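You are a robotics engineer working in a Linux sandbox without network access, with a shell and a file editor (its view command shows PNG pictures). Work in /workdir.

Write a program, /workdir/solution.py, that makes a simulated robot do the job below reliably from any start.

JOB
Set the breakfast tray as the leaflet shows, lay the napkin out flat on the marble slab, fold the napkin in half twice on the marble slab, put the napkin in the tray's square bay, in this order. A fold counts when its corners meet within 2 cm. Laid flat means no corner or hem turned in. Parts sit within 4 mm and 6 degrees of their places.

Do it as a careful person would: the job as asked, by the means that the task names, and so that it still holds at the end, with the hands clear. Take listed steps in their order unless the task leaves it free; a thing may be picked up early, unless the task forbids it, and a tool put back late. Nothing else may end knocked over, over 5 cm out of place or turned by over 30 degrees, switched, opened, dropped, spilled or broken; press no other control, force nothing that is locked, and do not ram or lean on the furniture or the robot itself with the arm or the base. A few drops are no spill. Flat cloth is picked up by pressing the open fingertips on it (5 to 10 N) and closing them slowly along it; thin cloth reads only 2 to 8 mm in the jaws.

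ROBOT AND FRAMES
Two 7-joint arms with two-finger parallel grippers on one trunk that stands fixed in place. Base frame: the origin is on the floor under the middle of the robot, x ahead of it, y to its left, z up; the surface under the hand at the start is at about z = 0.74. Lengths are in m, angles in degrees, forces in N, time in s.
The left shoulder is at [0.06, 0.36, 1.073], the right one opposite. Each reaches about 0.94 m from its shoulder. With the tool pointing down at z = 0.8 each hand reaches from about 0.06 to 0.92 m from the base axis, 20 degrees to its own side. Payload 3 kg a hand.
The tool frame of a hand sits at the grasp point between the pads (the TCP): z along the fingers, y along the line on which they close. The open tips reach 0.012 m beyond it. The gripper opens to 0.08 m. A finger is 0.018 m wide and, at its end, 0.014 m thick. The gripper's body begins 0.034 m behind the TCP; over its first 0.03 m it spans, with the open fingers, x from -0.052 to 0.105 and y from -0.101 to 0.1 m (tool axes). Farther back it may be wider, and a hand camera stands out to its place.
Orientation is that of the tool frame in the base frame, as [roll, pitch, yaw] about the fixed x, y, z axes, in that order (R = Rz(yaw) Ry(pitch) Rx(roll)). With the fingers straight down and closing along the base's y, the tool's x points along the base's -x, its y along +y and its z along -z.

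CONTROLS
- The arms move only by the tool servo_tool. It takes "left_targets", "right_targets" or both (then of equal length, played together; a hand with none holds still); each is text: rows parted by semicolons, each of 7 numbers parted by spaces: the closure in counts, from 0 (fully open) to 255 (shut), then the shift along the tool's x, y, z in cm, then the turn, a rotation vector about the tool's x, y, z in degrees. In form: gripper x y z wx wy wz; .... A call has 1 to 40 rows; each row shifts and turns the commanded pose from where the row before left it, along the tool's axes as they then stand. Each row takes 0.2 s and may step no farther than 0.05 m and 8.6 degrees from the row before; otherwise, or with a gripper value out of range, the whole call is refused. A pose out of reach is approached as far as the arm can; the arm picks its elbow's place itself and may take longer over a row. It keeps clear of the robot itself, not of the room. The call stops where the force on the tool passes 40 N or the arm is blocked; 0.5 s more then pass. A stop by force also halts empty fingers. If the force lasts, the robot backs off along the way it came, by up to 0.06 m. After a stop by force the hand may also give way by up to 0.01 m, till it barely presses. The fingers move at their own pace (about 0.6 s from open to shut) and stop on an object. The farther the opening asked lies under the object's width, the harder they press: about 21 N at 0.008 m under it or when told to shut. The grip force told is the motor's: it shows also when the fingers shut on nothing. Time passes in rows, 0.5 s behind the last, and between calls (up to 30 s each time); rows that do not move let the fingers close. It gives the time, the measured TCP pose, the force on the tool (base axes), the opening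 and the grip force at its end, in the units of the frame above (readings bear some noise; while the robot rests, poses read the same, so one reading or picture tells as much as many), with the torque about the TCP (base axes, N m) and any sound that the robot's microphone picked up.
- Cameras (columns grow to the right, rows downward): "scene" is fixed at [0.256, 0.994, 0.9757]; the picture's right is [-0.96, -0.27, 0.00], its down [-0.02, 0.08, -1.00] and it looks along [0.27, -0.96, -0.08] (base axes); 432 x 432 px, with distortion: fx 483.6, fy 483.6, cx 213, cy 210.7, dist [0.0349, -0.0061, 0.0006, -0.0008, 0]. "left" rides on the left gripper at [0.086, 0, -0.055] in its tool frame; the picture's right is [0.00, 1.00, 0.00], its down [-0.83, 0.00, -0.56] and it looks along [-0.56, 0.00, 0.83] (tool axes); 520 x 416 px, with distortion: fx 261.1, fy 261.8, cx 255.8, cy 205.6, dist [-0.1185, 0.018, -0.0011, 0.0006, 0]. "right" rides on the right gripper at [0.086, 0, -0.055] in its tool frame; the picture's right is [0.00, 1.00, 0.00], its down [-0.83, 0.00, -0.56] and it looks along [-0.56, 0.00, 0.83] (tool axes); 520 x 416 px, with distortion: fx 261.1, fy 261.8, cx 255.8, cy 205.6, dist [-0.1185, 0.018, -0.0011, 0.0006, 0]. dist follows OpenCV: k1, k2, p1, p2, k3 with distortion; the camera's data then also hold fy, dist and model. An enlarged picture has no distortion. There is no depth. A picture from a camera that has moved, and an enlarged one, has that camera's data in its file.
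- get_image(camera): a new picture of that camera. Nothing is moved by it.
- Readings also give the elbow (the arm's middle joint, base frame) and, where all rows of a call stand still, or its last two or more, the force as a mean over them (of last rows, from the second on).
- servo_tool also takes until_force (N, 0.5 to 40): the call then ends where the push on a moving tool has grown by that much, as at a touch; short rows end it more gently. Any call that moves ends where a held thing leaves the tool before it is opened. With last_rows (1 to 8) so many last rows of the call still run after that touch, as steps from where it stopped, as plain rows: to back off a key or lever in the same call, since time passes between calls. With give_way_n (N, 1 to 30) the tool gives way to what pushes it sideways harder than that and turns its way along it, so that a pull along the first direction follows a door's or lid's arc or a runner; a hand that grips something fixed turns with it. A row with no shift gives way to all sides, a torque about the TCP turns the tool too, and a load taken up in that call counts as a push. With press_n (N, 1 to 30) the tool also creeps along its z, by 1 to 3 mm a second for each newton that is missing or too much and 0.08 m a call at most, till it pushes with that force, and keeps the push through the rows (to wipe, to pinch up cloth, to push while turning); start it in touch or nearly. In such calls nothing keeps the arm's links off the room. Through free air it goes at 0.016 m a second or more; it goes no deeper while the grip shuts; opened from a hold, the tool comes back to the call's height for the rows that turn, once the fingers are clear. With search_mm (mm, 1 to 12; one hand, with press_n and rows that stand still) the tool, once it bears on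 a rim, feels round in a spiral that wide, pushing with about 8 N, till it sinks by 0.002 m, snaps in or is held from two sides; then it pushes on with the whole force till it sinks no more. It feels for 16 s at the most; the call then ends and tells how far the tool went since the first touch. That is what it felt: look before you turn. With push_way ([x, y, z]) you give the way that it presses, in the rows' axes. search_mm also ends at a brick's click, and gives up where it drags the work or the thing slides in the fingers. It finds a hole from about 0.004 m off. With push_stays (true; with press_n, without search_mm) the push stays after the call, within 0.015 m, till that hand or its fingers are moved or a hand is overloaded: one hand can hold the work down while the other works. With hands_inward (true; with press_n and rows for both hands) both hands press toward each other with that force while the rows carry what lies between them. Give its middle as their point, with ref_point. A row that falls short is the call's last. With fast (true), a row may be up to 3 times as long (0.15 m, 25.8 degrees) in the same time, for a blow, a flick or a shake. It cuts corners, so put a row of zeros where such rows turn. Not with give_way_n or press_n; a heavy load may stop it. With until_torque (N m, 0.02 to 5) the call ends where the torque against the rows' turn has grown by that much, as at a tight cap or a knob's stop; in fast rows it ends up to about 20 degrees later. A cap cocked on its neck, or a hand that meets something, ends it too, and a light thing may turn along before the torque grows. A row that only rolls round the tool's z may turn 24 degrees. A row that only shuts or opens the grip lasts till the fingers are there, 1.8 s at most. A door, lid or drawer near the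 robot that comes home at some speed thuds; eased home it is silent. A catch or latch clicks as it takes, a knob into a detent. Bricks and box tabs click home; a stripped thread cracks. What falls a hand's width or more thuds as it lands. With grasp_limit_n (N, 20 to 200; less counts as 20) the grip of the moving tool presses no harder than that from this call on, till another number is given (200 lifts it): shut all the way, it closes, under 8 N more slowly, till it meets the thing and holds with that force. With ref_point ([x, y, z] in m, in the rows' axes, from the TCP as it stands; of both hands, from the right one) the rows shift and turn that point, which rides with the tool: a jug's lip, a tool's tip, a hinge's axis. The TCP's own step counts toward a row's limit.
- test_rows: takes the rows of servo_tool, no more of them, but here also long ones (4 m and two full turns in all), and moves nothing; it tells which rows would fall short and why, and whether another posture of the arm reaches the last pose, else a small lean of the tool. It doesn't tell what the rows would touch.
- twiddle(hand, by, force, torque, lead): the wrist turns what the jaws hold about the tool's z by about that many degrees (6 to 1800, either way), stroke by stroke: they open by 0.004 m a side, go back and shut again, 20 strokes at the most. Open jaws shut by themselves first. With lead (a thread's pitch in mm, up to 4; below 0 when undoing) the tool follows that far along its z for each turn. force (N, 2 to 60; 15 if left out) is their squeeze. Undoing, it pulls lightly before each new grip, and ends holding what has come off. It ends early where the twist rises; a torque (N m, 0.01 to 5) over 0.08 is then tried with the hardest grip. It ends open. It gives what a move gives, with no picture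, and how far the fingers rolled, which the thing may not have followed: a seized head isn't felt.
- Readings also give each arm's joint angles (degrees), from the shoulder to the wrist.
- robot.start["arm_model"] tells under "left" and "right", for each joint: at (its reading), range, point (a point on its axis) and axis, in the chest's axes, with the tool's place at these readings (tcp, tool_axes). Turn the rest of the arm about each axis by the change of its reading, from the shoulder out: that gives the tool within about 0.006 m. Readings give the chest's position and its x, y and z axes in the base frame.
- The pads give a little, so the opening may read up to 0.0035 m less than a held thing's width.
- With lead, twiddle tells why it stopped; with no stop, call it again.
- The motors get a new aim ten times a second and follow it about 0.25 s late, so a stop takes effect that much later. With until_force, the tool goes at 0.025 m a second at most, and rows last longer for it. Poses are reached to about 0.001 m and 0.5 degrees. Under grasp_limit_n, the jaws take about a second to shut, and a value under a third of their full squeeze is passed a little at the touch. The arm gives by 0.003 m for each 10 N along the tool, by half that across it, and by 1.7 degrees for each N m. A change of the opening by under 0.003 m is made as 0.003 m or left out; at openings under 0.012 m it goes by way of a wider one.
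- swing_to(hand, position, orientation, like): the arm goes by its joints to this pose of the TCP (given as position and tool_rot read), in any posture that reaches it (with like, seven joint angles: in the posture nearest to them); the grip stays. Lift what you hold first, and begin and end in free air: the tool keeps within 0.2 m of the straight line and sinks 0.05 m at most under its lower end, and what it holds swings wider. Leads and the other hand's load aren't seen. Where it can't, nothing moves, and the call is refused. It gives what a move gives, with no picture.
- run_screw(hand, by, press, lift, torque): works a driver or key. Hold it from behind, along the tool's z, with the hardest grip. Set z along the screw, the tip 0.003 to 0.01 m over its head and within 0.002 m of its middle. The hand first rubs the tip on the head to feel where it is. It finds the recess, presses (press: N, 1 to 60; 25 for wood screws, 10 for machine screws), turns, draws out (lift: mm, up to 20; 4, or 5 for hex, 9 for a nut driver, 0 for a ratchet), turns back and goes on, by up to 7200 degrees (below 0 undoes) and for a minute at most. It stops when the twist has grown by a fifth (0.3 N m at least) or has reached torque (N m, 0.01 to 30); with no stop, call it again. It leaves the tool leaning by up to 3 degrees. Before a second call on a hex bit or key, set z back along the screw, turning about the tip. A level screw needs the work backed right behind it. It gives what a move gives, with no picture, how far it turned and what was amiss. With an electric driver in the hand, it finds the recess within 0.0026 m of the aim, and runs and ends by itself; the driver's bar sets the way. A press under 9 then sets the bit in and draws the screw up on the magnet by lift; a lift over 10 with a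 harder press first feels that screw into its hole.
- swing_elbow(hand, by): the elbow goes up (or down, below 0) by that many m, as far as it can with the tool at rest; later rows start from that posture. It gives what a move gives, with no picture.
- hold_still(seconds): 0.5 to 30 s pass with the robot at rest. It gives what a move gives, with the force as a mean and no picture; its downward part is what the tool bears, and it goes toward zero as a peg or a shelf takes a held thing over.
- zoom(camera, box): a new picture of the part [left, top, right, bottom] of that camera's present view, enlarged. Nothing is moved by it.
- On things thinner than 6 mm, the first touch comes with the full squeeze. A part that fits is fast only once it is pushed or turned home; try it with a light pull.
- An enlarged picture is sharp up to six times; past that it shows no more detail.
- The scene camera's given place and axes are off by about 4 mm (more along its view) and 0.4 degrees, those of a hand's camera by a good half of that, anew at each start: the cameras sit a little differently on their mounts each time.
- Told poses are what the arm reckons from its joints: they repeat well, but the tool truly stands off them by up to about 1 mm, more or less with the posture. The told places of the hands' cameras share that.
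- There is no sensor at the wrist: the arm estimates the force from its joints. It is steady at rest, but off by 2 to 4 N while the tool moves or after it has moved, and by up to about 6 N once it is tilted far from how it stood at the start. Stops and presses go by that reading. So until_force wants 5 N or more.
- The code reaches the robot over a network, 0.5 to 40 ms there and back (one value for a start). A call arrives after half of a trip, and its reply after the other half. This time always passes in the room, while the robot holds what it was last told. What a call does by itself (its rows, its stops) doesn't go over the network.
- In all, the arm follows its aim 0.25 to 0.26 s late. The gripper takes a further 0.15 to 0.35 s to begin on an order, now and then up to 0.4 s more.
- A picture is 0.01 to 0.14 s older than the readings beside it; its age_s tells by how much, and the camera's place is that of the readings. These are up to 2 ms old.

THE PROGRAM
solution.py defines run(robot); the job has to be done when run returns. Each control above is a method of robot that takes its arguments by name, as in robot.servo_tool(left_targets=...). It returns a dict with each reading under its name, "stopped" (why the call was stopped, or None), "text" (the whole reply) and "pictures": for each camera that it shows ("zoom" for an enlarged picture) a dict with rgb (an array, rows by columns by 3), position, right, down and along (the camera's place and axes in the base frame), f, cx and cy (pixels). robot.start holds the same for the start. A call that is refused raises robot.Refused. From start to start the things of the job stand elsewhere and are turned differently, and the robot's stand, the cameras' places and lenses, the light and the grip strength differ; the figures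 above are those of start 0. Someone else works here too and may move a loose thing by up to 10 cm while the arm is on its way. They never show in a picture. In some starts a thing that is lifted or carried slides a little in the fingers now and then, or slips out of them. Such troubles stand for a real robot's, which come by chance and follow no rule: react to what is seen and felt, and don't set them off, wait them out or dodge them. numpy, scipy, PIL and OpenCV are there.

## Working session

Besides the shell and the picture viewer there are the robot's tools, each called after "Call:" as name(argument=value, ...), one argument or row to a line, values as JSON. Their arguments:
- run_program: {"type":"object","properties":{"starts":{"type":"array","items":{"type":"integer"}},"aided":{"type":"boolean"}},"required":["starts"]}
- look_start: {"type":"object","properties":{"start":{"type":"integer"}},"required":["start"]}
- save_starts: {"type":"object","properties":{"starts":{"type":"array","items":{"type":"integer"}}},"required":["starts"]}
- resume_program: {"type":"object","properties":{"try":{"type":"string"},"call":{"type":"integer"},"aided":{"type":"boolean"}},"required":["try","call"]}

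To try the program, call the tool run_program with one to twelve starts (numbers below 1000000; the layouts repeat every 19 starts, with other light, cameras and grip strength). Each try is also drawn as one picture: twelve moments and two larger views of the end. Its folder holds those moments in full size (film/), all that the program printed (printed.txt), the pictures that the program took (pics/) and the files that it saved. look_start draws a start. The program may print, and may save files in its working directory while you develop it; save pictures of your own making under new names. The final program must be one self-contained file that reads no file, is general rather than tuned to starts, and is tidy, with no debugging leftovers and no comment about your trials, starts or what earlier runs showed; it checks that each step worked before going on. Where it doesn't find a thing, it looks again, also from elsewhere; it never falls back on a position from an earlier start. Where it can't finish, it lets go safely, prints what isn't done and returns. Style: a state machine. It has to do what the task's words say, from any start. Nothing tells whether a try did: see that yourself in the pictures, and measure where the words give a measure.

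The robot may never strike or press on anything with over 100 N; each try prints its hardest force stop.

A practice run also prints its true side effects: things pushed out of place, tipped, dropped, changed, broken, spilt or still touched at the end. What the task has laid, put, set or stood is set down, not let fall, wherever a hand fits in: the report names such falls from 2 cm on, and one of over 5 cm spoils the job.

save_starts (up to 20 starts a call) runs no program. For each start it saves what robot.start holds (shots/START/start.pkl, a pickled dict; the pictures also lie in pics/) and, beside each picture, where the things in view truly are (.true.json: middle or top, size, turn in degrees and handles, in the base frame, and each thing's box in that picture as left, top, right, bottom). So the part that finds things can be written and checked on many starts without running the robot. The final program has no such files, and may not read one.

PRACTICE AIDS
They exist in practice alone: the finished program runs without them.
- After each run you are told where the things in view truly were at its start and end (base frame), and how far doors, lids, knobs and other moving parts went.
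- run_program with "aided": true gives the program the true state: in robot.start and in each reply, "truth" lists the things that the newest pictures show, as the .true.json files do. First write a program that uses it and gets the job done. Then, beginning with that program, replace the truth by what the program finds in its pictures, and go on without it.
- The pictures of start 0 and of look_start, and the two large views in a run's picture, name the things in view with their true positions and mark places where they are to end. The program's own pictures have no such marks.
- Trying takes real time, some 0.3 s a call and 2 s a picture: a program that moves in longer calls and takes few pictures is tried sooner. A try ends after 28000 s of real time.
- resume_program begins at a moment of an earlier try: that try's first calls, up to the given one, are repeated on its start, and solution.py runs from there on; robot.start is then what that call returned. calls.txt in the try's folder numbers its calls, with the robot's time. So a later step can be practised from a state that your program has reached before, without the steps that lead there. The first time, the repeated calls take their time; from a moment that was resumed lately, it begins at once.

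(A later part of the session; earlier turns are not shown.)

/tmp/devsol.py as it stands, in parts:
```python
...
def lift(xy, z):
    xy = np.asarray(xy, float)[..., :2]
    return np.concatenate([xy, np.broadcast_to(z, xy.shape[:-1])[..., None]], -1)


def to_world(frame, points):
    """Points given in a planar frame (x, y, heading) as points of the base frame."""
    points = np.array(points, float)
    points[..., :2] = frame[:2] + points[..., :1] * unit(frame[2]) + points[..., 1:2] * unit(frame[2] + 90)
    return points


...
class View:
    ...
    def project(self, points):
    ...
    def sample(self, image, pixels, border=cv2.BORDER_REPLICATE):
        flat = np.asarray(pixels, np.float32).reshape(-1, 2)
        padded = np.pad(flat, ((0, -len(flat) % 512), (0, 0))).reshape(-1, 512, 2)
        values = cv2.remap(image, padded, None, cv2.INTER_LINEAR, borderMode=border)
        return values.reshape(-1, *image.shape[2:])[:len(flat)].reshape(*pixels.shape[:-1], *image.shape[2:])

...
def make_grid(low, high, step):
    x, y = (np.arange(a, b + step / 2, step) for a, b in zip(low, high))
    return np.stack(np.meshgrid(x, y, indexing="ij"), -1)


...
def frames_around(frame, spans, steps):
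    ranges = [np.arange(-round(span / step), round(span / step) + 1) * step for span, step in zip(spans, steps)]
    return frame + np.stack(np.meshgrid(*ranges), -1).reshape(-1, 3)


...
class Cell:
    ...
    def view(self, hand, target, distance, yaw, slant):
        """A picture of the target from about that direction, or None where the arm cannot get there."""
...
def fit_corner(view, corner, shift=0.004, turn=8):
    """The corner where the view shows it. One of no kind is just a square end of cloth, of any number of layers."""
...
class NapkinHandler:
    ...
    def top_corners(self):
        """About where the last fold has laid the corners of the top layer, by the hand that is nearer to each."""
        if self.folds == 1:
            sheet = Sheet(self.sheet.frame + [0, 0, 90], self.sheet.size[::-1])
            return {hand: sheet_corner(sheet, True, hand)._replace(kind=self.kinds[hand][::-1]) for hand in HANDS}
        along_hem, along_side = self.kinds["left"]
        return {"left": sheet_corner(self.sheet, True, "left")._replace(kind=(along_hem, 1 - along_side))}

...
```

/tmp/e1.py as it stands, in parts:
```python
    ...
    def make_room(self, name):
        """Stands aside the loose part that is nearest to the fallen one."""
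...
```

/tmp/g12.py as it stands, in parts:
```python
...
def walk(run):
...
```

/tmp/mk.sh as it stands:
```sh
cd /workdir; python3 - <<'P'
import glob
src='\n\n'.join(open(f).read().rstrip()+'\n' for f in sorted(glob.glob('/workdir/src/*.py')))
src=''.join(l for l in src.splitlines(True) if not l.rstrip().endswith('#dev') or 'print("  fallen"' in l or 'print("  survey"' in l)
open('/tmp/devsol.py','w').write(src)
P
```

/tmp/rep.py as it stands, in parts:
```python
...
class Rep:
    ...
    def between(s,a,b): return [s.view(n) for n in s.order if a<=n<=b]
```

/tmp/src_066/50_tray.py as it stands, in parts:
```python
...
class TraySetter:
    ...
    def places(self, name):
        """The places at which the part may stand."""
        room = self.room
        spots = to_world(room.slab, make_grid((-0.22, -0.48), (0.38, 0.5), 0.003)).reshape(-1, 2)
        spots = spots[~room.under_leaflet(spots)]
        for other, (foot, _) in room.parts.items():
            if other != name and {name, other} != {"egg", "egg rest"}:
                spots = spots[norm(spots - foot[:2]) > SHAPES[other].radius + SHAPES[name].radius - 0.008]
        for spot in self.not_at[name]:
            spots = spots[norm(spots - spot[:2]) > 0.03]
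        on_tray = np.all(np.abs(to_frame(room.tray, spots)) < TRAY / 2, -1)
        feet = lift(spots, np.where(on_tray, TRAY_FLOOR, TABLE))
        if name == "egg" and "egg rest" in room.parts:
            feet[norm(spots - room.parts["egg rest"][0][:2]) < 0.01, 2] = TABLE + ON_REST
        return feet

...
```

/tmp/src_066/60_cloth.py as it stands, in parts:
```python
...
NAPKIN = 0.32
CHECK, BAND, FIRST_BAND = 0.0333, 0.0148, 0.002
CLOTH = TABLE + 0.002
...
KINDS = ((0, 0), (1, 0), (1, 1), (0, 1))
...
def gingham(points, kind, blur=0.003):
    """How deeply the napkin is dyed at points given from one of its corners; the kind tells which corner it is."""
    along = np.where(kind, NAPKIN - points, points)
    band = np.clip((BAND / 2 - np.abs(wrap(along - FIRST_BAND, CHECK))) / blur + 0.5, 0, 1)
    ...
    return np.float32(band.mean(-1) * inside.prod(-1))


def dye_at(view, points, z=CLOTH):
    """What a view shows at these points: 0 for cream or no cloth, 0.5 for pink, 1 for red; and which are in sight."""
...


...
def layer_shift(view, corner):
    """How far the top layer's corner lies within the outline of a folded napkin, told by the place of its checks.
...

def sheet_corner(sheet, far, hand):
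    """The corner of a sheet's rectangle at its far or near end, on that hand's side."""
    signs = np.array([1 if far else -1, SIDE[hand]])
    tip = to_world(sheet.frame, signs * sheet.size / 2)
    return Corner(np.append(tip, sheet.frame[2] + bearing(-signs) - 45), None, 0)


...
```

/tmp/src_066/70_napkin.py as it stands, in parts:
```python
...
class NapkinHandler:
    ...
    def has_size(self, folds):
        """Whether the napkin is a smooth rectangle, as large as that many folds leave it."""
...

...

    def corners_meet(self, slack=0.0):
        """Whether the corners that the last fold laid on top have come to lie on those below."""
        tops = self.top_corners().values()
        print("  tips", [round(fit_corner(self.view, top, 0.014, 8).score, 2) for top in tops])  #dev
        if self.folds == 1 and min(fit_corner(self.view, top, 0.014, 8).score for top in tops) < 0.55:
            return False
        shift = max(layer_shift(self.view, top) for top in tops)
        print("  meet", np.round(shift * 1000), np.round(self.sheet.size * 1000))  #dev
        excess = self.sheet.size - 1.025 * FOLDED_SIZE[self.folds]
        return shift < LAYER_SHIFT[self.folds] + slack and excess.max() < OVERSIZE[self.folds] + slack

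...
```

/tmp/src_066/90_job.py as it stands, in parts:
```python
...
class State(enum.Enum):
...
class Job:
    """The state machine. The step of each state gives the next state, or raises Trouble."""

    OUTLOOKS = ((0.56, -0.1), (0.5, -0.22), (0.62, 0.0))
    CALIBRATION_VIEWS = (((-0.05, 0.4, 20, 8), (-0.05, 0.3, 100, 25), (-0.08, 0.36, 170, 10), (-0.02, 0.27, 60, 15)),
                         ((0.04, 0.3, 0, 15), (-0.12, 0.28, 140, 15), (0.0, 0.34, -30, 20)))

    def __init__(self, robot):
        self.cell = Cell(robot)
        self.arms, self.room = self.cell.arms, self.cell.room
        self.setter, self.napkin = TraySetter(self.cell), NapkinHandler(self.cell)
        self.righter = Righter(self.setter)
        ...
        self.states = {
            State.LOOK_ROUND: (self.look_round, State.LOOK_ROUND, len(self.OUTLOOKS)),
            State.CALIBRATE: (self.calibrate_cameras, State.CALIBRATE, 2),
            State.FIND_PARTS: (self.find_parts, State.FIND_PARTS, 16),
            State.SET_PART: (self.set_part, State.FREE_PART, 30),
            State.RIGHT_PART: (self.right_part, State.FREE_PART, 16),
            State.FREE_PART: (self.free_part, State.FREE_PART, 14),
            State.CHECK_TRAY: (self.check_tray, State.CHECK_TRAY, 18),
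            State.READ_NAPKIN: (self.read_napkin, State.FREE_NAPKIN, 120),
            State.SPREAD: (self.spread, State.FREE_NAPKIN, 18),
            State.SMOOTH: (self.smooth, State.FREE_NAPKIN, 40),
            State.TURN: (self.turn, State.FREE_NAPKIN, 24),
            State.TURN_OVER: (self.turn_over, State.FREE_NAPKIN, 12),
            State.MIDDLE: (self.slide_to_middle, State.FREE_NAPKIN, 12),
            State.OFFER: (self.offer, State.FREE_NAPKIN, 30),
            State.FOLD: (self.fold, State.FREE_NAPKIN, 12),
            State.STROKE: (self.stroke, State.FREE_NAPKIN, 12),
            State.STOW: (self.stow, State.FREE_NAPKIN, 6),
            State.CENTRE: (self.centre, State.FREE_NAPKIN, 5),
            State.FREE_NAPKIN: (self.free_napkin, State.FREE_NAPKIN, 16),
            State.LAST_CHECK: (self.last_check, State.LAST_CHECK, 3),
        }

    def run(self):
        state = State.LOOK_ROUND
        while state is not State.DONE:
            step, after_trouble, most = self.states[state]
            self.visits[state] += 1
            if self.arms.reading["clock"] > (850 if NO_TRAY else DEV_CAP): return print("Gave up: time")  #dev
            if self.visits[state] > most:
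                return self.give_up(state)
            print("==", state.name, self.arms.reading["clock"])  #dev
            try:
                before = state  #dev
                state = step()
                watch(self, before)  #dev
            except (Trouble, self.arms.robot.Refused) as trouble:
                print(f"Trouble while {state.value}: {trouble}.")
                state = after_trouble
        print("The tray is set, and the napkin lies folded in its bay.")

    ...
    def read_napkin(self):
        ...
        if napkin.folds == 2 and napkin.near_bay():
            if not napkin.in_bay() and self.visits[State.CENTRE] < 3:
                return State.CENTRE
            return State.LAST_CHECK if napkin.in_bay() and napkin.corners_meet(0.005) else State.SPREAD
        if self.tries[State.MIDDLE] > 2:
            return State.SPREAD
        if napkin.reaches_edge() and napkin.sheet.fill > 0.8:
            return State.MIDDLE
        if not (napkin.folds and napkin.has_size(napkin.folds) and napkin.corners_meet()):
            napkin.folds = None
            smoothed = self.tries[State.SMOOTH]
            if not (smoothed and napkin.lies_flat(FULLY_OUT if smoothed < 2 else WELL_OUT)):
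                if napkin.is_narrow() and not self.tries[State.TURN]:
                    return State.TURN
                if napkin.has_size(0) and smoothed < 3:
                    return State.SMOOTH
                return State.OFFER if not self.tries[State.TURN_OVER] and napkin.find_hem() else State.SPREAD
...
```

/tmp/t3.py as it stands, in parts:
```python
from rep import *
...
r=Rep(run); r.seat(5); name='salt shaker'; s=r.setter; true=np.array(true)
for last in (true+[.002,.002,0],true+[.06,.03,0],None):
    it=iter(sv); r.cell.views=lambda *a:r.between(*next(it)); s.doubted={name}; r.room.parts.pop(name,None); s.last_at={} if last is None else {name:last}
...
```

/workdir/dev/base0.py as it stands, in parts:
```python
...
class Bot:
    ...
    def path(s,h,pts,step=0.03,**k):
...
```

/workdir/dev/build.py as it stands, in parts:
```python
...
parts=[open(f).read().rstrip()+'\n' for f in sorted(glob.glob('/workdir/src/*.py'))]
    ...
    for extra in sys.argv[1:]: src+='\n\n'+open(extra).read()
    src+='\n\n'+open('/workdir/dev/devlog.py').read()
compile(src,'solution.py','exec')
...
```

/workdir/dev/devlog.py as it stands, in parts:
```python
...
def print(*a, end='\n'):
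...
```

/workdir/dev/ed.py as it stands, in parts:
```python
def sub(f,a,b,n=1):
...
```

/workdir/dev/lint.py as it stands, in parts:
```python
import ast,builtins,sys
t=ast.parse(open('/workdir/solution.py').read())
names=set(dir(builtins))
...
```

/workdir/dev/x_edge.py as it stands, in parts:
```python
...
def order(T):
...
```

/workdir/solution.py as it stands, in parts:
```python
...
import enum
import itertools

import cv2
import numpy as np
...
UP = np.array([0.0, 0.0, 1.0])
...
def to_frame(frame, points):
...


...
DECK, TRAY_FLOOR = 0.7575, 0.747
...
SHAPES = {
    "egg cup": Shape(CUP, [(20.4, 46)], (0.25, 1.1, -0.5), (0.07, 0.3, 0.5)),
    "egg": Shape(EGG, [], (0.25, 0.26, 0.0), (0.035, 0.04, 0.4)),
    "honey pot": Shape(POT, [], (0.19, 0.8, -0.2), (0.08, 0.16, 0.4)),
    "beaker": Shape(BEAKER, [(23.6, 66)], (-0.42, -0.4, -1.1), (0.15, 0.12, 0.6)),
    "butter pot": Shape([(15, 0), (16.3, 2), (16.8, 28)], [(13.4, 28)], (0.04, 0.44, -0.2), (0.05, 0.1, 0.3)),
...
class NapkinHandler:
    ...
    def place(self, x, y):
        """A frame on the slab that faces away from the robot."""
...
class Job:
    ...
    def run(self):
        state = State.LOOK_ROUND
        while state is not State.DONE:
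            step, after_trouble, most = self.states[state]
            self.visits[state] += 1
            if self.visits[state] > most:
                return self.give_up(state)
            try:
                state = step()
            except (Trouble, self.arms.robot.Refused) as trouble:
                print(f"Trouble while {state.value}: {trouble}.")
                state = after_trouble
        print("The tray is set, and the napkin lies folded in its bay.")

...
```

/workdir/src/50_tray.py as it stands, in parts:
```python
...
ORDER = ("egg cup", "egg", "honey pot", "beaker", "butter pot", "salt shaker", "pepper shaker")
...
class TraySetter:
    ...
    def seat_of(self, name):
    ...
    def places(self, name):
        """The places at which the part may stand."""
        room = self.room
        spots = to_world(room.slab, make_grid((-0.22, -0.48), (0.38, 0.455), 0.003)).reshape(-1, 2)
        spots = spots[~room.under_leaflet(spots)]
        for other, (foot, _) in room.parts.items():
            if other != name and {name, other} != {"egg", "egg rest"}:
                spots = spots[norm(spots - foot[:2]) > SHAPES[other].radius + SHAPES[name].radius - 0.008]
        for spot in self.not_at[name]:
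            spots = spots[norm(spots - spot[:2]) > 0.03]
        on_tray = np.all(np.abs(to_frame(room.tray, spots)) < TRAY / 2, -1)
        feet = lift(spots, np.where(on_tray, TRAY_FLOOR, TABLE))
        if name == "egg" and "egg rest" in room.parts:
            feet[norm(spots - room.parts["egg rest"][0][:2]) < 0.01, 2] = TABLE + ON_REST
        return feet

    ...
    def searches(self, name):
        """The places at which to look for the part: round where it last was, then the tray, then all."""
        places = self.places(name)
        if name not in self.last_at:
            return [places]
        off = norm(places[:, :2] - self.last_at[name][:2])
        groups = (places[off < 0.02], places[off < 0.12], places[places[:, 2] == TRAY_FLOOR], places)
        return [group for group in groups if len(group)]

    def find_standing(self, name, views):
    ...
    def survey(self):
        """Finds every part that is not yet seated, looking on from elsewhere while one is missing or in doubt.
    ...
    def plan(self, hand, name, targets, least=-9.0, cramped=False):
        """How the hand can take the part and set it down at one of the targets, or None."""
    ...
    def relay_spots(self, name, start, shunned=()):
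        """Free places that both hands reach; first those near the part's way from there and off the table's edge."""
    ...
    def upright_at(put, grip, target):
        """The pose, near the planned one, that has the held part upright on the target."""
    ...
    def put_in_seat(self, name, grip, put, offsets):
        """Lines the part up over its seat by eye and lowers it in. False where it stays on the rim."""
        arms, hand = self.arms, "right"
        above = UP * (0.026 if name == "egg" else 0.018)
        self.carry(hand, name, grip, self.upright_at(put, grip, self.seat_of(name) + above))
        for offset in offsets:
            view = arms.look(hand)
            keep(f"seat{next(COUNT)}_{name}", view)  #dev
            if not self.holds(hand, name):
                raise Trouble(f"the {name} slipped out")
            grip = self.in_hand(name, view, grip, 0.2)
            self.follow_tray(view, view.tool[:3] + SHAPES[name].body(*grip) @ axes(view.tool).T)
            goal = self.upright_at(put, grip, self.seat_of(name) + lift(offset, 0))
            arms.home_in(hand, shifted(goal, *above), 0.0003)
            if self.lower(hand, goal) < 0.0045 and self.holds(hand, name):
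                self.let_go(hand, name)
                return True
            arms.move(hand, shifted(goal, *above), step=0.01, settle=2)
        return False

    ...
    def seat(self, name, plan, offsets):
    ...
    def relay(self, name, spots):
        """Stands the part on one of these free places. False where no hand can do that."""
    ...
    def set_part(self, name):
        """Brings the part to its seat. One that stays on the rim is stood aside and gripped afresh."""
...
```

View /tmp/a.png

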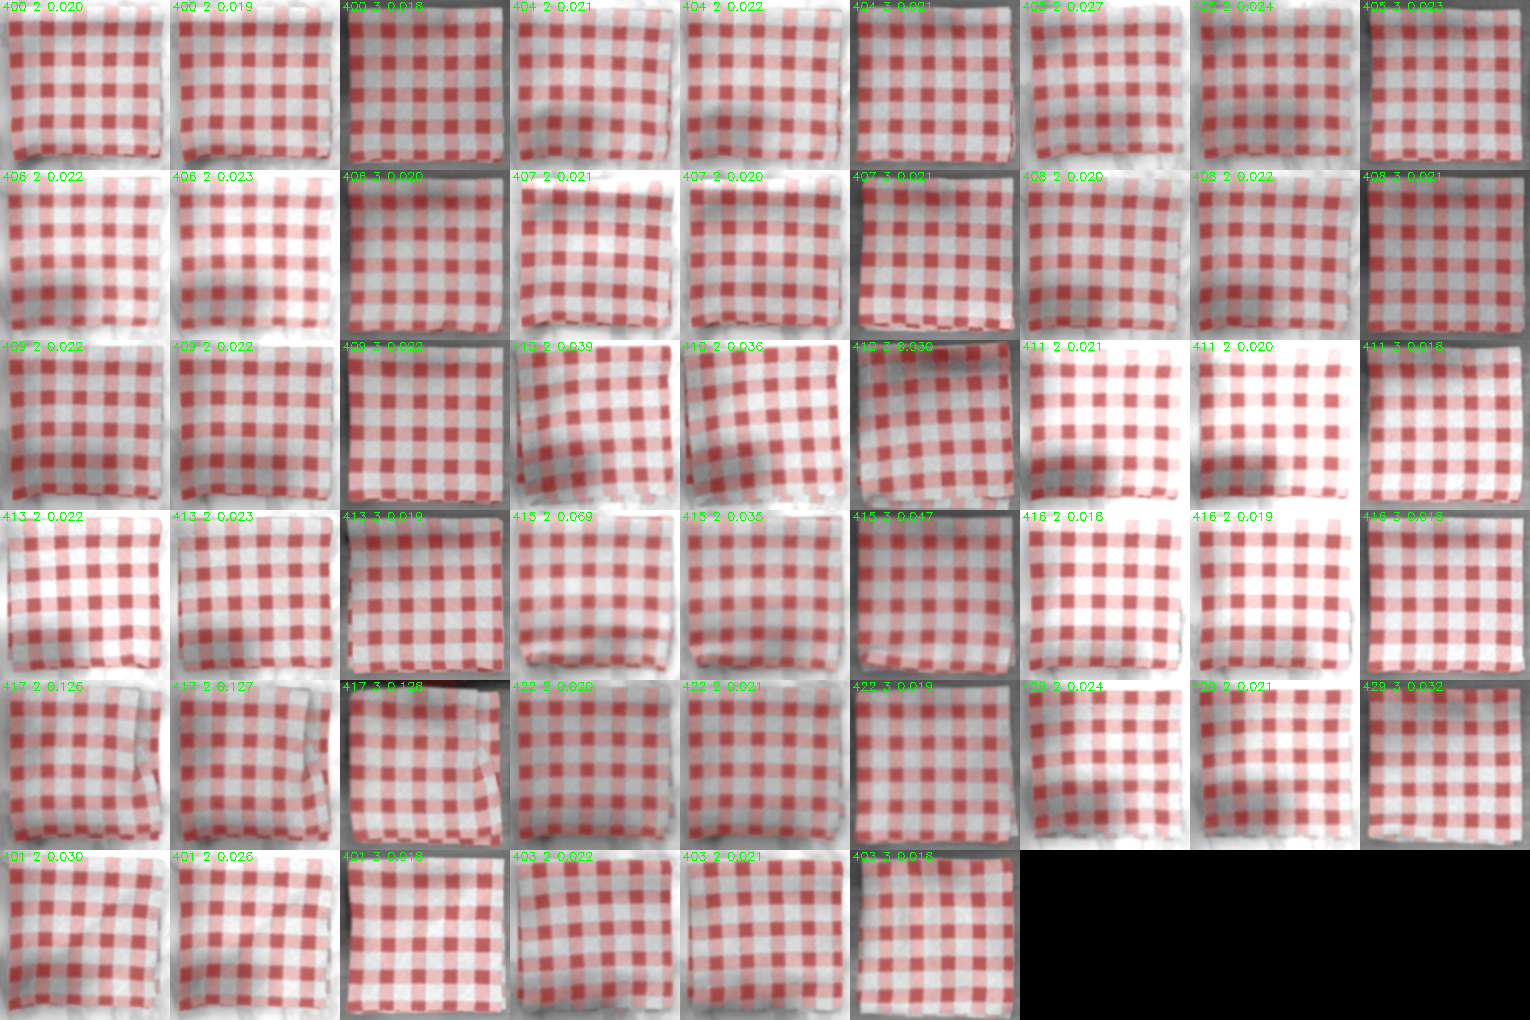

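```bash
cd /workdir; cat > /tmp/e3.py <<'E'
import sys; sys.path.insert(0,'/workdir/dev')
from ed import sub
sub('60_cloth.py','''def sheet_corner(sheet, far, hand):''','''def is_pleated(view, sheet):
    """Whether the checks break off somewhere on the face of a folded napkin, as where an end is turned under."""
    face = make_grid(0.013 - sheet.size / 2, sheet.size / 2 - 0.013, 0.0015)
    shown = dye_at(view, to_world(sheet.frame, face), CLOTH + 0.006)[0]
    window = make_grid((-0.018, -0.018), (0.018, 0.018), 0.0015)
    frames = frames_around(np.array([NAPKIN / 2, NAPKIN / 2, 0]), (CHECK / 2, CHECK / 2, 14), (0.0024, 0.0024, 7))
    misfits = [cv2.matchTemplate(shown, gingham(to_world(frame, window), KINDS[0], 0.004), cv2.TM_SQDIFF)
               for frame in frames]
    print("  pleat", np.min(misfits, 0).max() / window[..., 0].size)  #dev
    return np.min(misfits, 0).max() > 0.085 * window[..., 0].size


def sheet_corner(sheet, far, hand):''')
sub('70_napkin.py','''        shift = max(layer_shift(self.view, top) for top in tops)
''','''        if self.folds == 2 and is_pleated(self.view, self.sheet):
            return False
        shift = max(layer_shift(self.view, top) for top in tops)
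''')
E
python3 /tmp/e3.py; python3 dev/build.py final; python3 dev/lint.py; cd /tmp; cat > c4.py <<'E'
from g12 import *
for run in sys.argv[1:]:
    print(run,[(name,k,bool(is_pleated(n.view,n.sheet)),bool(n.corners_meet(.005*(k==3)))) for name,k,n in walk(run) if k>=2],flush=True)
E
(python3 c4.py 066_start417 066_start415 066_start429 065_start400 065_start411 > o0.txt 2>&1 &); python3 - <<'E'
import cv2,numpy as np,glob,re
ps=sorted(glob.glob('/workdir/runs/066_start418/pics/*_zoom.png'),key=lambda p:int(re.search(r'(\d+)_zoom',p)[1])); print(len(ps))
ims=[]
for p in ps:
    im=cv2.resize(cv2.imread(p),(156,125),interpolation=cv2.INTER_AREA); cv2.putText(im,p.split('/')[-1][:-9],(2,12),0,.45,(0,255,0),1); ims.append(im)
while len(ims)%10: ims.append(0*ims[0])
cv2.imwrite('/tmp/a.png',np.vstack([np.hstack(ims[i:i+10]) for i in range(0,len(ims),10)]))
E
sed -n 330,560p /workdir/src/70_napkin.py
```

```text
2780 lines
undefined set()
unused {'__init__'}
attrs set()
46
            arms.set_opening(hand, opening)
        arms.move_both({hand: [arms.aim[hand]] for hand in strokes}, settle=3)
        ends = {hand: shifted(arms.aim[hand], *stroke) for hand, stroke in strokes.items()}
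        arms.move_both({hand: [end] for hand, end in ends.items()}, step=0.008)
        arms.move_both({hand: [at_height(end, HOVER)] for hand, end in ends.items()}, step=0.02)

    def slide(self, start, goal, floor=TABLE, yaw=0.0):
        """Presses the open fingers on the napkin at one frame and slides it to the other.

        The cloth lags a little behind the fingers, so they go that much farther, and never by a short way.
        """
        arms, hand = self.arms, "right"
        turn = 1.04 * (goal[2] - start[2])
        direct = norm((goal - start)[:2]) > 0.025 or self.folds != 2 or floor > TABLE
        via = start[:2] if direct else goal[:2] + 0.025 * unit(self.room.slab[2])
        beyond = goal[:2] + 0.003 * unit(bearing(goal[:2] - via))
        first = pose(start, floor + TIP, yaw - turn / 2)
        arms.set_opening(hand, 0.07)
        if not self.cell.travel(hand, at_height(first, HOVER)):
            raise Trouble("the hand cannot get over the napkin")
        self.touch(hand, first)
        z = arms.aim[hand][2]
        arms.move(hand, pose(via, z, first[3]), pose(beyond, z, yaw + turn / 2), **SLIDING)
        arms.aim[hand] = arms.measured(hand)
        print("  slide", arms.reading["stopped"], arms.aim[hand])  #dev
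        arms.move(hand, at_height(arms.aim[hand], HOVER), step=0.02)
        self.heading += goal[2] - start[2]

    def slide_to_middle(self):
        """Slides the napkin onto the slab, as near to its middle as the leaflet allows.

        The fingers take it by the part that goes ahead, for cloth that is pushed buckles.
        """
        sheet = self.sheet
        goal = self.place(min(self.leaflet_foot() - 0.006, 0.14) - sheet.size[0] / 2, self.line)
        lead = unit(bearing(to_frame(sheet.frame, goal[:2]))) * np.maximum(sheet.size / 2 - 0.06, 0)
        self.slide(*(np.append(to_world(frame, lead), frame[2]) for frame in (sheet.frame, goal)))

    def turn_side_near(self):
        """Turns a napkin that has a side hem turned in, so that the other side faces the robot."""
        sheet = self.sheet
        side = max(HANDS, key=lambda hand: sum(self.open_corner(far, hand).score for far in (False, True)))
        half_turn = np.array([0, 0, 45 * SIDE[side]])
        goal = self.place(TABLE_EDGE + 0.03 + sheet.size[1] / 2, self.line)
        self.drag(sheet.frame - half_turn, goal + half_turn, 0.13)
        self.heading = self.room.slab[2]

    def drag(self, start, goal, half):
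        """Presses the fingers of both hands on the napkin, on either side of one frame, and draws it to the other."""
        arms, turn = self.arms, goal[2] - start[2]
        way = paths(*(side_by_side(frame, TIP + 0.003 * (self.folds or 0), half)
                      for frame in np.linspace(start, goal, 2 + int(abs(turn) / 15))))
        for hand in ("right", "left"):
            first, *rest = way[hand]
            arms.set_opening(hand, 0.02)
            with self.cell.keeping_off(OTHER[hand]):
                if not self.cell.travel(hand, at_height(first, HOVER)):
                    raise Trouble(f"the {hand} hand cannot get over the napkin")
            self.touch(hand, first)
            lag = 0.0015 * unit(bearing(rest[-1] - first))
            way[hand] = [at_height(shifted(p, *lag), arms.aim[hand][2]) for p in rest]
        arms.move_both(way, **SLIDING)
        arms.aim = {hand: arms.measured(hand) for hand in HANDS}
        print("  drag", arms.reading["stopped"], *[(arms.aim[h] - way[h][-1])[:3] * 1000 for h in HANDS], arms.force("left"), arms.force("right"))  #dev
        arms.move_both({hand: [at_height(arms.aim[hand], HOVER)] for hand in HANDS}, step=0.02)
        self.heading += turn

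    def offer(self):
        """Slides the napkin till the noted end sticks out over the table's edge.

        Where it has to be turned, it is taken by its middle. An end that droops cannot be pushed back, so a turn
        stops short, and what is too far out is first pulled well in.
        """
        too_far = self.excess_overhang().max() > 0.005
        end, self.end = self.end, None
        goal, half = self.place(self.brink, self.line), max(end.width / 2 - 0.035, 0.065)
        if self.folds == 2 or abs(wrap(goal[2] - end.frame[2])) > 40:
            goal = ahead(goal, 0.007 * (self.folds != 2))
            self.slide(*(ahead(frame, FOLDED_SIZE[self.folds][0] / 2) for frame in (end.frame, goal)))
        else:
            goal, behind = (ahead(goal, 0.025), 0.2) if too_far else (goal, 0.055)
            self.drag(ahead(end.frame, behind), ahead(goal, behind), half)
        self.end = end._replace(frame=goal)

    def under_end(self, hands, lean, out, z, opening=OPEN):
        """The poses at the noted end with the lower fingertips that far out from the table's edge and over it."""
        inset = 0.016 if len(hands) == 2 else self.end.width / 2
        places = self.end_places(0.022, 0.012) if self.folds == 1 else self.end_places(inset, inset)
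        leaning = side_by_side(self.place(0, self.line), 0, (places["left"] - places["right"])[1] / 2, lean)
        poses = {}
        for hand in hands:
            _, across, along = axes(leaning[hand]).T
            tip = lift(self.room.on_slab(TABLE_EDGE - out, places[hand][1]), TABLE + z)
            poses[hand] = np.append(tip + SIDE[hand] * opening / 2 * across - TIP * along, leaning[hand][3:])
        return poses

    def scoop(self, hands):
        """Gets a finger of each hand under the overhanging end, lifts that on it and shuts the jaws on it.

        Near the trunk the hands cannot lean as far, and so dip less, for the upper fingers to stay off the table.
        """
        arms, folds = self.arms, self.folds or 0
        for hand in hands:
            ready = self.place(max(-0.17, READY_X - self.room.slab[0]), self.line)
            arms.swing(hand, side_by_side(ready, READY_Z, 0.16, SCOOP_LEAN)[hand], -120)
            arms.set_opening(hand, OPEN)
        for lean, dip, out in self.SCOOPS:
            low, high = 0.003 * folds - dip, 0.007 + 0.005 * folds
            way = ((0.042, 0.02), (out, low), (0.007, low), (0.007, -0.004), (0.002, high))
            stages = [self.under_end(hands, lean, *place) for place in way]
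            if arms.reaches(paths(stages[0], self.under_end(hands, lean, out + 0.004, low - 0.004))):
                break
        stopped = (arms.move_both(paths(stages[0]), step=0.03)
                   or arms.move_both(paths(*stages[1:]), step=0.006, settle=1))
        print("  joints", lean, dip, *[arms.reading[hand + "_joint angles"] for hand in hands], stopped)  #dev
        snap(arms.robot, "under")  #dev
        if stopped:
            arms.move_both(paths(stages[0]), step=0.01)
            raise Trouble("the fingers did not get under the napkin")
        stopped = arms.move_fingers(self.under_end(hands, lean, *way[-1], 0), 0, 18)
        intool(self, "shut")  #dev
        [fingers(self, hand, "shut") for hand in hands]  #dev
        bunched = folds < 2 and max(arms.opening(hand) for hand in hands) > 0.007
        self.regripping = not self.regripping and (bunched or (folds == 1 and arms.opening("left") < TWO_LAYERS))
        if stopped or self.regripping or not all(self.holds(hand) for hand in hands):
            arms.move_fingers(stages[-1], OPEN, 10)
            arms.move_both(paths(*stages[::-1]), step=0.01)
            raise Trouble("the napkin's end was not well caught")

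    def lift_end(self, x, z):
        """Lifts the noted end by both sides to that place and draws it taut.

        Gives the line between the hands, how far left of the end's middle that is, and half of their span.
        """
        arms, end = self.arms, self.end
        self.scoop(("right", "left"))
        self.end, self.folds = None, None
        middle, half = (arms.aim["left"] + arms.aim["right"])[:2] / 2, self.half_span()
        line, aside = to_frame(self.room.slab, middle)[1], to_frame(end.frame, middle)[1]
        self.carry(paths(side_by_side(self.place(-0.215, line), 0.08, half, CARRY_LEAN),
                         side_by_side(self.place(x, line), z, half, CARRY_LEAN)), step=0.02, settle=2)
        arms.move_both(paths(side_by_side(self.place(x, line), z, half + 0.02, CARRY_LEAN)), step=0.0015, until_force=5)
        print("  taut", half, self.half_span(), end.width, aside, arms.force("left"), arms.force("right"))  #dev
        intool(self, "taut")  #dev
        return line, aside, self.half_span() - 0.0015

    # laying it flat

    def take(self, hand, grip, yaw):
        """Takes the napkin by a corner, as a close look shows it, or by a place on its rim, each time deeper in."""
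        place = grip.frame[:2]
        self.missed.append(place)
        print("  take", hand, grip)  #dev
        way, pitch = self.hover(hand, grip, yaw)
        for depth in (0.0, 0.008, 0.016):
            if grip.kind:
                view = self.arms.look(hand)
                grip, depth = fit_corner(view, grip, 0.024, 12), 0.0
                note(view, [grip])  #dev
                if grip.score < 0.55:
                    break
            if self.pinch(hand, pinch_pose(grip.frame, np.add(way, (depth, depth, 0)), self.arms.aim[hand][3], pitch)):
                self.missed.pop()
                return
            self.rise(hand)
        self.missed.append(place)
        raise Trouble("the napkin was not caught")

    def best_pair(self, grips):
        """The grips for both hands that are most like the two ends of one hem, or None."""
        middle, options = self.sheet.points.mean(0), []
        for left, right in itertools.permutations(grips, 2):
            across = (left.frame - right.frame)[:2]
            if 0.2 < norm(across) < 0.335 and (not (left.kind and right.kind) or adjacent(left, right)):
                aside = abs((middle - left.frame[:2]) @ unit(bearing(across) + 90))
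                through_middle = max(norm(across) - 0.25, 0) * max(0.05 - aside, 0)
                worth = left.score + right.score + across[1] - 5 * max(0.03 - across[1], 0) - 300 * through_middle
                options.append((worth, {"left": left, "right": right}))
        for worth, pair in sorted(options, key=lambda option: -option[0])[:200]:
            if all(any(self.stances(hand, grip, hanging_yaw(hand, pair))) for hand, grip in pair.items()):
                print("  pair", round(worth, 2))  #dev
                return pair
        return None

    def draw_out(self, hand):
        """Lifts the napkin by what the hand holds of it, and lays it out toward the hand's own side."""
        arms, s = self.arms, SIDE[hand]
        places = ((-0.15, -0.1, 0.42), (-0.1, -0.02, 0.26), (0.0, 0.11, 0.08), (0.03, 0.15, 0.05), (0.03, 0.15, 0.02))
        path = [pose(self.room.on_slab(x, 0.02 + s * y), TABLE + z, -45 * s) for x, y, z in places]
        self.carry({hand: [at_height(arms.aim[hand], max(arms.aim[hand][2], TABLE + 0.2)), *path]}, step=0.03, settle=2)
        self.let_go({hand: (0.01, 0.02 * s)})
        self.missed.clear()

    def shake_out(self, grips):
        """Draws the napkin out by the best grip alone, or by its middle where no grip has room, as in the bay."""
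        for grip in grips:
            hand = "left" if grip.frame[1] > self.room.slab[1] - 0.03 else "right"
            if any(self.stances(hand, grip, -90 * SIDE[hand])):
                self.cell.park(OTHER[hand])
                self.take(hand, grip, -90 * SIDE[hand])
                return self.draw_out(hand)
        middle = pose(self.sheet.points.mean(0), TIP + (TRAY_FLOOR if self.near_bay() else TABLE), 0)
        self.cell.park("left")
        self.arms.set_opening("right", JAWS)
        if not (self.cell.travel("right", at_height(middle, HOVER)) and self.pinch("right", middle)):
            raise Trouble("the napkin was not caught")
        self.draw_out("right")

    def spread(self, one_handed):
        """Takes the napkin by the two likeliest corners of a hem, stretches it between them and lays it down."""
        grips = [grip for grip in find_grips(self.view, self.sheet)
                 if sum(norm(grip.frame[:2] - place) < 0.03 for place in self.missed) < 2]
        self.folds, self.heading, self.expected_y = None, self.room.slab[2], 0.0
        pair = None if one_handed else self.best_pair(grips)
        note(self.view, pair.values() if pair else grips[:1], "pair")  #dev
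        if not pair:
            return self.shake_out(grips)
        first, second = sorted(HANDS, key=lambda hand: pair[hand].score)
        self.cell.park(second)
        self.take(first, pair[first], hanging_yaw(first, pair))
        with self.cell.keeping_off(first):
            self.take(second, pair[second], hanging_yaw(second, pair))
        half = self.stretch()
        if 0.12 < half < 0.195:
            return self.lay_down(half)
        self.release(first)
        self.draw_out(second)

    def abreast(self, x, z, half, yaw=-90, lean=0):
        """The poses of both hands, side by side over the slab; the yaw is the left one's."""
        line = 0.02 + max(half - 0.145, 0)
```

View /tmp/a.png

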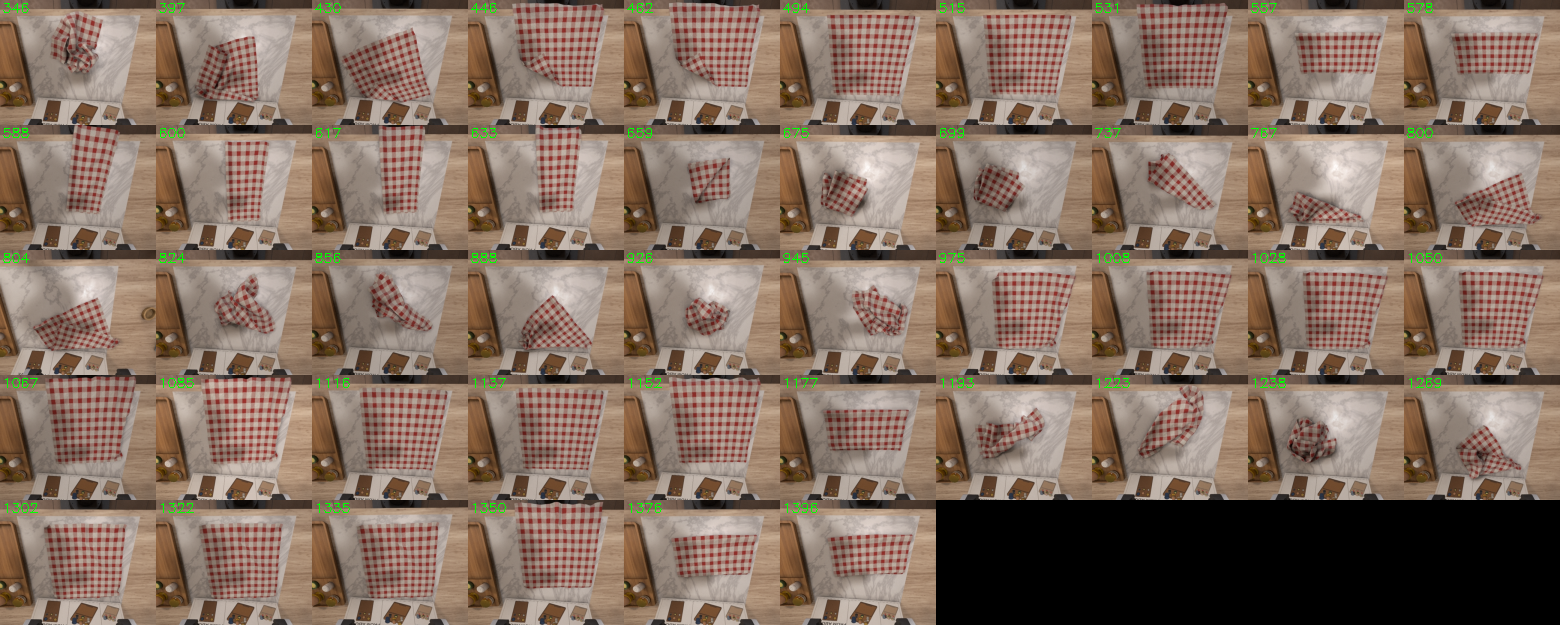

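```bash
cd /tmp; cat o0.txt; cat > c5.py <<'E'
from g12 import *
import re
def go(run,skip):
  for name,k,n in walk(run):
    if k==1:
        tops=n.top_corners().values()
        print(run[-3:],name,'tips',[round(float(fit_corner(n.view,t,.014,8).score),2) for t in tops],'shift',[round(1000*layer_shift(n.view,t),1) for t in tops],np.round(n.sheet.size*1000),round(n.sheet.fill,3),n.corners_meet(),flush=True)
        if int(name)>1300:
            g=make_grid((-.19,-.1),(.19,.1),.0005); w=to_world(n.sheet.frame,g)
            cv2.imwrite(f'/tmp/k{name}.png',n.view.sample(n.view.rgb,n.view.project(lift(w,CLOTH+.003))).transpose(1,0,2)[...,::-1])
for r in sys.argv[1:]: go(r,0)
E
(python3 c5.py 065_start403 065_start401 066_start429 065_start404 > o1.txt 2>&1 &); python3 c5.py 066_start418 066_start413 066_start415;  cat o1.txt; python3 -c "
import cv2,numpy as np
cv2.imwrite('/tmp/a.png',np.hstack([cv2.imread('/tmp/k%d.png'%n) for n in (1376,1396)]))"
```

```text
066_start417 [('662', 2, True, False), ('676', 2, True, False), ('706', 3, True, False)]
066_start415 [('529', 2, False, True), ('544', 2, False, True), ('574', 3, False, True)]
418 557 tips [0.84, 0.89] shift [np.float64(7.3), np.float64(6.7)] [330. 161.] 0.942 True
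418 578 tips [0.86, 0.88] shift [np.float64(6.3), np.float64(6.8)] [330. 162.] 0.935 True
418 1177 tips [0.69, 0.71] shift [np.float64(15.9), np.float64(6.9)] [330. 164.] 0.954 False
418 1376 tips [0.58, 0.95] shift [np.float64(9.7), np.float64(4.6)] [332. 164.] 0.934 True
418 1396 tips [0.5, 0.95] shift [np.float64(9.2), np.float64(3.0)] [332. 165.] 0.925 False
413 501 tips [0.9, 0.98] shift [np.float64(4.3), np.float64(2.1)] [336. 161.] 0.94 True
413 521 tips [0.97, 0.98] shift [np.float64(7.0), np.float64(0.7)] [335. 163.] 0.938 True
415 457 tips [0.88, 0.9] shift [np.float64(5.8), np.float64(5.6)] [334. 164.] 0.936 True
415 477 tips [0.87, 0.9] shift [np.float64(8.6), np.float64(5.4)] [332. 165.] 0.933 True
403 544 tips [0.94, 0.79] shift [np.float64(5.9), np.float64(12.6)] [333. 165.] 0.931 False
403 564 tips [0.95, 0.79] shift [np.float64(6.4), np.float64(12.1)] [333. 165.] 0.93 True
403 809 tips [0.82, 0.97] shift [inf, np.float64(2.9)] [329. 163.] 0.949 False
403 1216 tips [0.96, 0.96] shift [np.float64(2.3), np.float64(5.1)] [333. 164.] 0.949 True
403 1235 tips [0.96, 0.96] shift [np.float64(2.4), np.float64(6.3)] [332. 165.] 0.946 True
401 681 tips [0.58, 0.69] shift [inf, inf] [336. 163.] 0.953 False
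```

View /tmp/a.png

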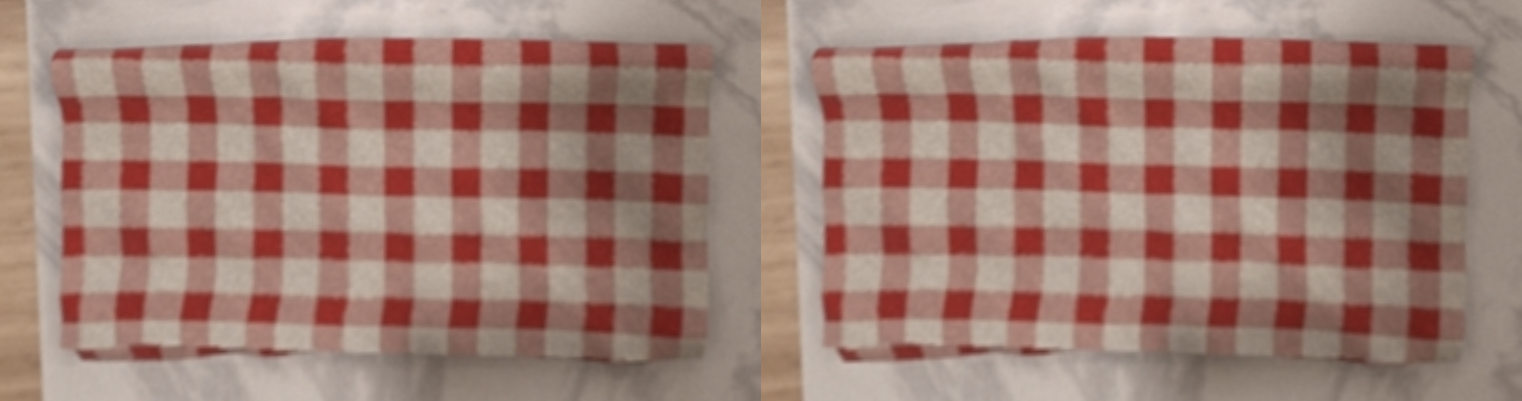

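```bash
cd /workdir; cat > /tmp/e4.py <<'E'
import sys,re; sys.path.insert(0,'/workdir/dev')
from ed import sub
sub('70_napkin.py','def corners_meet(self, slack=0.0):','def corners_meet(self, slack=0.0, least_tip=0.55):')
sub('70_napkin.py','for top in tops) < 0.55:','for top in tops) < least_tip:')
sub('90_job.py','''        if not (napkin.folds and napkin.has_size(napkin.folds) and napkin.corners_meet()):''','''        least_tip = 0.45 if self.tries[State.STROKE] else 0.55
        if not (napkin.folds and napkin.has_size(napkin.folds) and napkin.corners_meet(least_tip=least_tip)):''')
for a,b in (('read_napkin, State.FREE_NAPKIN, 120','read_napkin, State.FREE_NAPKIN, 240'),('spread, State.FREE_NAPKIN, 18','spread, State.FREE_NAPKIN, 40'),
  ('smooth, State.FREE_NAPKIN, 40','smooth, State.FREE_NAPKIN, 60'),('turn_over, State.FREE_NAPKIN, 12','turn_over, State.FREE_NAPKIN, 20'),
  ('slide_to_middle, State.FREE_NAPKIN, 12','slide_to_middle, State.FREE_NAPKIN, 20'),('offer, State.FREE_NAPKIN, 30','offer, State.FREE_NAPKIN, 60'),
  ('fold, State.FREE_NAPKIN, 12','fold, State.FREE_NAPKIN, 24'),('stroke, State.FREE_NAPKIN, 12','stroke, State.FREE_NAPKIN, 20'),('free_napkin, State.FREE_NAPKIN, 16','free_napkin, State.FREE_NAPKIN, 30')):
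    sub('90_job.py','self.'+a,'self.'+b)
sub('90_job.py','''    OUTLOOKS = (''','''    TIME_LIMIT = 6000
    OUTLOOKS = (''')
sub('90_job.py','''            if self.visits[state] > most:''','''            if self.visits[state] > most or self.arms.reading["clock"] > self.TIME_LIMIT:''')
sub('50_tray.py','''        """Lines the part up over its seat by eye and lowers it in. False where it stays on the rim."""''','''        """Lines the part up over its seat by eye and lowers it in. False where it stays on the rim.

        The first look is from higher up, for the part may have slid down in the fingers on its way.
        """''')
sub('50_tray.py','self.upright_at(put, grip, self.seat_of(name) + above))','self.upright_at(put, grip, self.seat_of(name) + above + 0.012 * UP))')
E
python3 /tmp/e4.py; python3 dev/build.py final; python3 dev/lint.py; awk 'length>120' solution.py | head; cp solution.py /tmp/final_067.py; sh /tmp/mk.sh; cd /tmp; cat > t4.py <<'E'
from rep import *
r=Rep('066_start412'); r.seat(1); s=r.setter; name='egg'
vs=r.between(151,188)
for n in SHAPES:
    if n not in s.seated and n!='egg': r.room.parts[n]=(s.find_standing(n,vs).foot,UP)
r.room.parts['egg']=(np.array([.575,.116,.759]),np.array([.872,.49,.004]))
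print(r.righter.plan('egg'))
s.take=lambda n,p:print('take',n,p) ; s.put_on_table=lambda *a:print('put',a[1],a[-1])
r.righter.make_room('egg')
for n in ORDER[2:]:
    s.last_at[n]=r.room.parts[n][0]; print(n,[len(g) for g in s.searches(n)],s.find_standing(n,vs))
s.seat=lambda *a:True; s.relay('salt shaker',s.relay_spots('salt shaker',s.last_at['salt shaker'])); s.set_part('pepper shaker')
E
cat > t5.py <<'E'
from rep import *
import time
for run in ('066_start413','066_start415'):
    r=Rep(run); s=r.setter; ns=[n for n in r.order[10:17]]; it=iter((ns[:3],ns[3:],[]))
    r.cell.views=lambda *a:[r.view(n) for n in next(it) if 'left' in r.pics[n]]
    t=time.time(); s.survey(); print(run,s.doubted,time.time()-t)
E
(python3 t5.py > o1.txt 2>&1 &); python3 t4.py 2>&1 | cut -c1-300; sleep 8; cat o1.txt
```

```text
2785 lines
undefined set()
unused {'__init__'}
attrs set()
('right', array([ 0.603,  0.131,  0.764, 29.333,  8.718,  4.899]), array([  0.375,   0.08 ,   0.766, 144.401,  -0.131,  -0.183]), False)
take pepper shaker Plan(hand='left', take=array([  0.539,   0.194,   0.784, -75.   ,  -0.   ,   0.   ]), opening=np.float64(0.048), put=array([  0.415,   0.08 ,   0.784, -60.   ,  -0.   ,   0.   ]), target=array([0.415, 0.08 , 0.74 ]))
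put pepper shaker [0.415 0.08  0.74 ]
honey pot [141, 4244, 8295, 50846] Find(foot=array([0.634, 0.225, 0.74 ]), axis=array([0., 0., 1.]), score=np.float64(0.4992083353240272))
beaker [144, 3678, 8141, 50144] Find(foot=array([0.455, 0.23 , 0.74 ]), axis=array([0., 0., 1.]), score=np.float64(0.4428052527326385))
butter pot [138, 3565, 8426, 51560] Find(foot=array([0.547, 0.246, 0.74 ]), axis=array([0., 0., 1.]), score=np.float64(0.4297161511836348))
salt shaker [139, 2926, 8463, 51814] Find(foot=array([0.363, 0.32 , 0.74 ]), axis=array([0., 0., 1.]), score=np.float64(0.3536614349043991))
pepper shaker [139, 3784, 8463, 51814] Find(foot=array([0.539, 0.194, 0.74 ]), axis=array([0., 0., 1.]), score=np.float64(0.46137767507497623))
take salt shaker Plan(hand='left', take=array([  0.363,   0.32 ,   0.784, -75.   ,  -0.   ,   0.   ]), opening=np.float64(0.048), put=array([  0.455,   0.1  ,   0.784, -60.   ,  -0.   ,   0.   ]), target=array([0.455, 0.1  , 0.74 ]))
put salt shaker [0.455 0.1   0.74 ]
  survey honey pot [0.514 0.179 0.74 ] 0.59
  survey egg cup [0.602 0.244 0.74 ] 0.54
  survey pepper shaker [0.653 0.354 0.74 ] 0.49
  survey beaker [0.377 0.319 0.74 ] 0.49
  survey butter pot [0.454 0.33  0.74 ] 0.46
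  survey egg [0.397 0.233 0.74 ] 0.45
  survey egg rest [0.51 0.32 0.74] 0.39
  survey salt shaker [0.496 0.252 0.74 ] 0.34
066_start413 set() 2.1632087230682373
  survey beaker [0.626 0.325 0.74 ] 0.54
  survey egg cup [0.381 0.456 0.74 ] 0.52
  survey honey pot [0.487 0.3   0.74 ] 0.48
  survey pepper shaker [0.387 0.383 0.74 ] 0.38
  survey egg rest [0.51  0.421 0.74 ] 0.37
  survey butter pot [0.662 0.45  0.74 ] 0.33
  survey salt shaker [0.428 0.328 0.74 ] 0.28
  survey egg [0.451 0.424 0.74 ] 0.27
066_start415 set() 1.904066562652588
```

```bash
cd /workdir; cat > /tmp/e5.py <<'E'
import sys,re; sys.path.insert(0,'/workdir/dev')
from ed import sub
sub('50_tray.py','(0.38, 0.455), 0.003)','(0.38, 0.5), 0.003)')
sub('50_tray.py','''round where it last was, then the tray, then all."""''','''round where it last was, the tray, the whole work place."""''')
sub('50_tray.py','''        groups = (places[off < 0.02], places[off < 0.12], places[places[:, 2] == TRAY_FLOOR], places)
        return [group for group in groups if len(group)]''','''        groups = (off < 0.02, off < 0.12, places[:, 2] == TRAY_FLOOR, to_frame(self.room.slab, places)[:, 1] < 0.45)
        return [places[group] for group in groups if group.any()]''')
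E
python3 /tmp/e5.py; python3 dev/build.py final; python3 dev/lint.py; awk 'length>120' solution.py | head; cp solution.py /tmp/final_067.py; sh /tmp/mk.sh
python3 - <<'E'
s=open('/workdir/solution.py').read()
s=s.replace('TIME_LIMIT = 6000','TIME_LIMIT = 2000').replace('import itertools\n','import itertools\nimport time\n',1)
s=s.replace('        state = State.LOOK_ROUND\n','        state, began = State.LOOK_ROUND, time.time()\n')
s=s.replace('self.arms.reading["clock"] > self.TIME_LIMIT:','self.arms.reading["clock"] > self.TIME_LIMIT or time.time() > began + 4560:')
open('/workdir/solution.py','w').write(s); compile(s,'s','exec')
E
diff /tmp/final_067.py solution.py; cd /tmp; sed -i 's/for last in (true+\[.002,.002,0\],true+\[.06,.03,0\],None)/for last in (true+[.06,.03,0],)/' t3.py; python3 t3.py 1 | grep "=>"
```

```text
2785 lines
undefined set()
unused {'__init__'}
attrs set()
6a7
> import time
2534c2535
<     TIME_LIMIT = 6000
---
>     TIME_LIMIT = 2000
2571c2572
<         state = State.LOOK_ROUND
---
>         state, began = State.LOOK_ROUND, time.time()
2575c2576
<             if self.visits[state] > most or self.arms.reading["clock"] > self.TIME_LIMIT:
---
>             if self.visits[state] > most or self.arms.reading["clock"] > self.TIME_LIMIT or time.time() > began + 4560:
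=> (array([ 0.579, -0.316,  0.747]), array([0., 0., 1.])) set() 5.51896333694458
```

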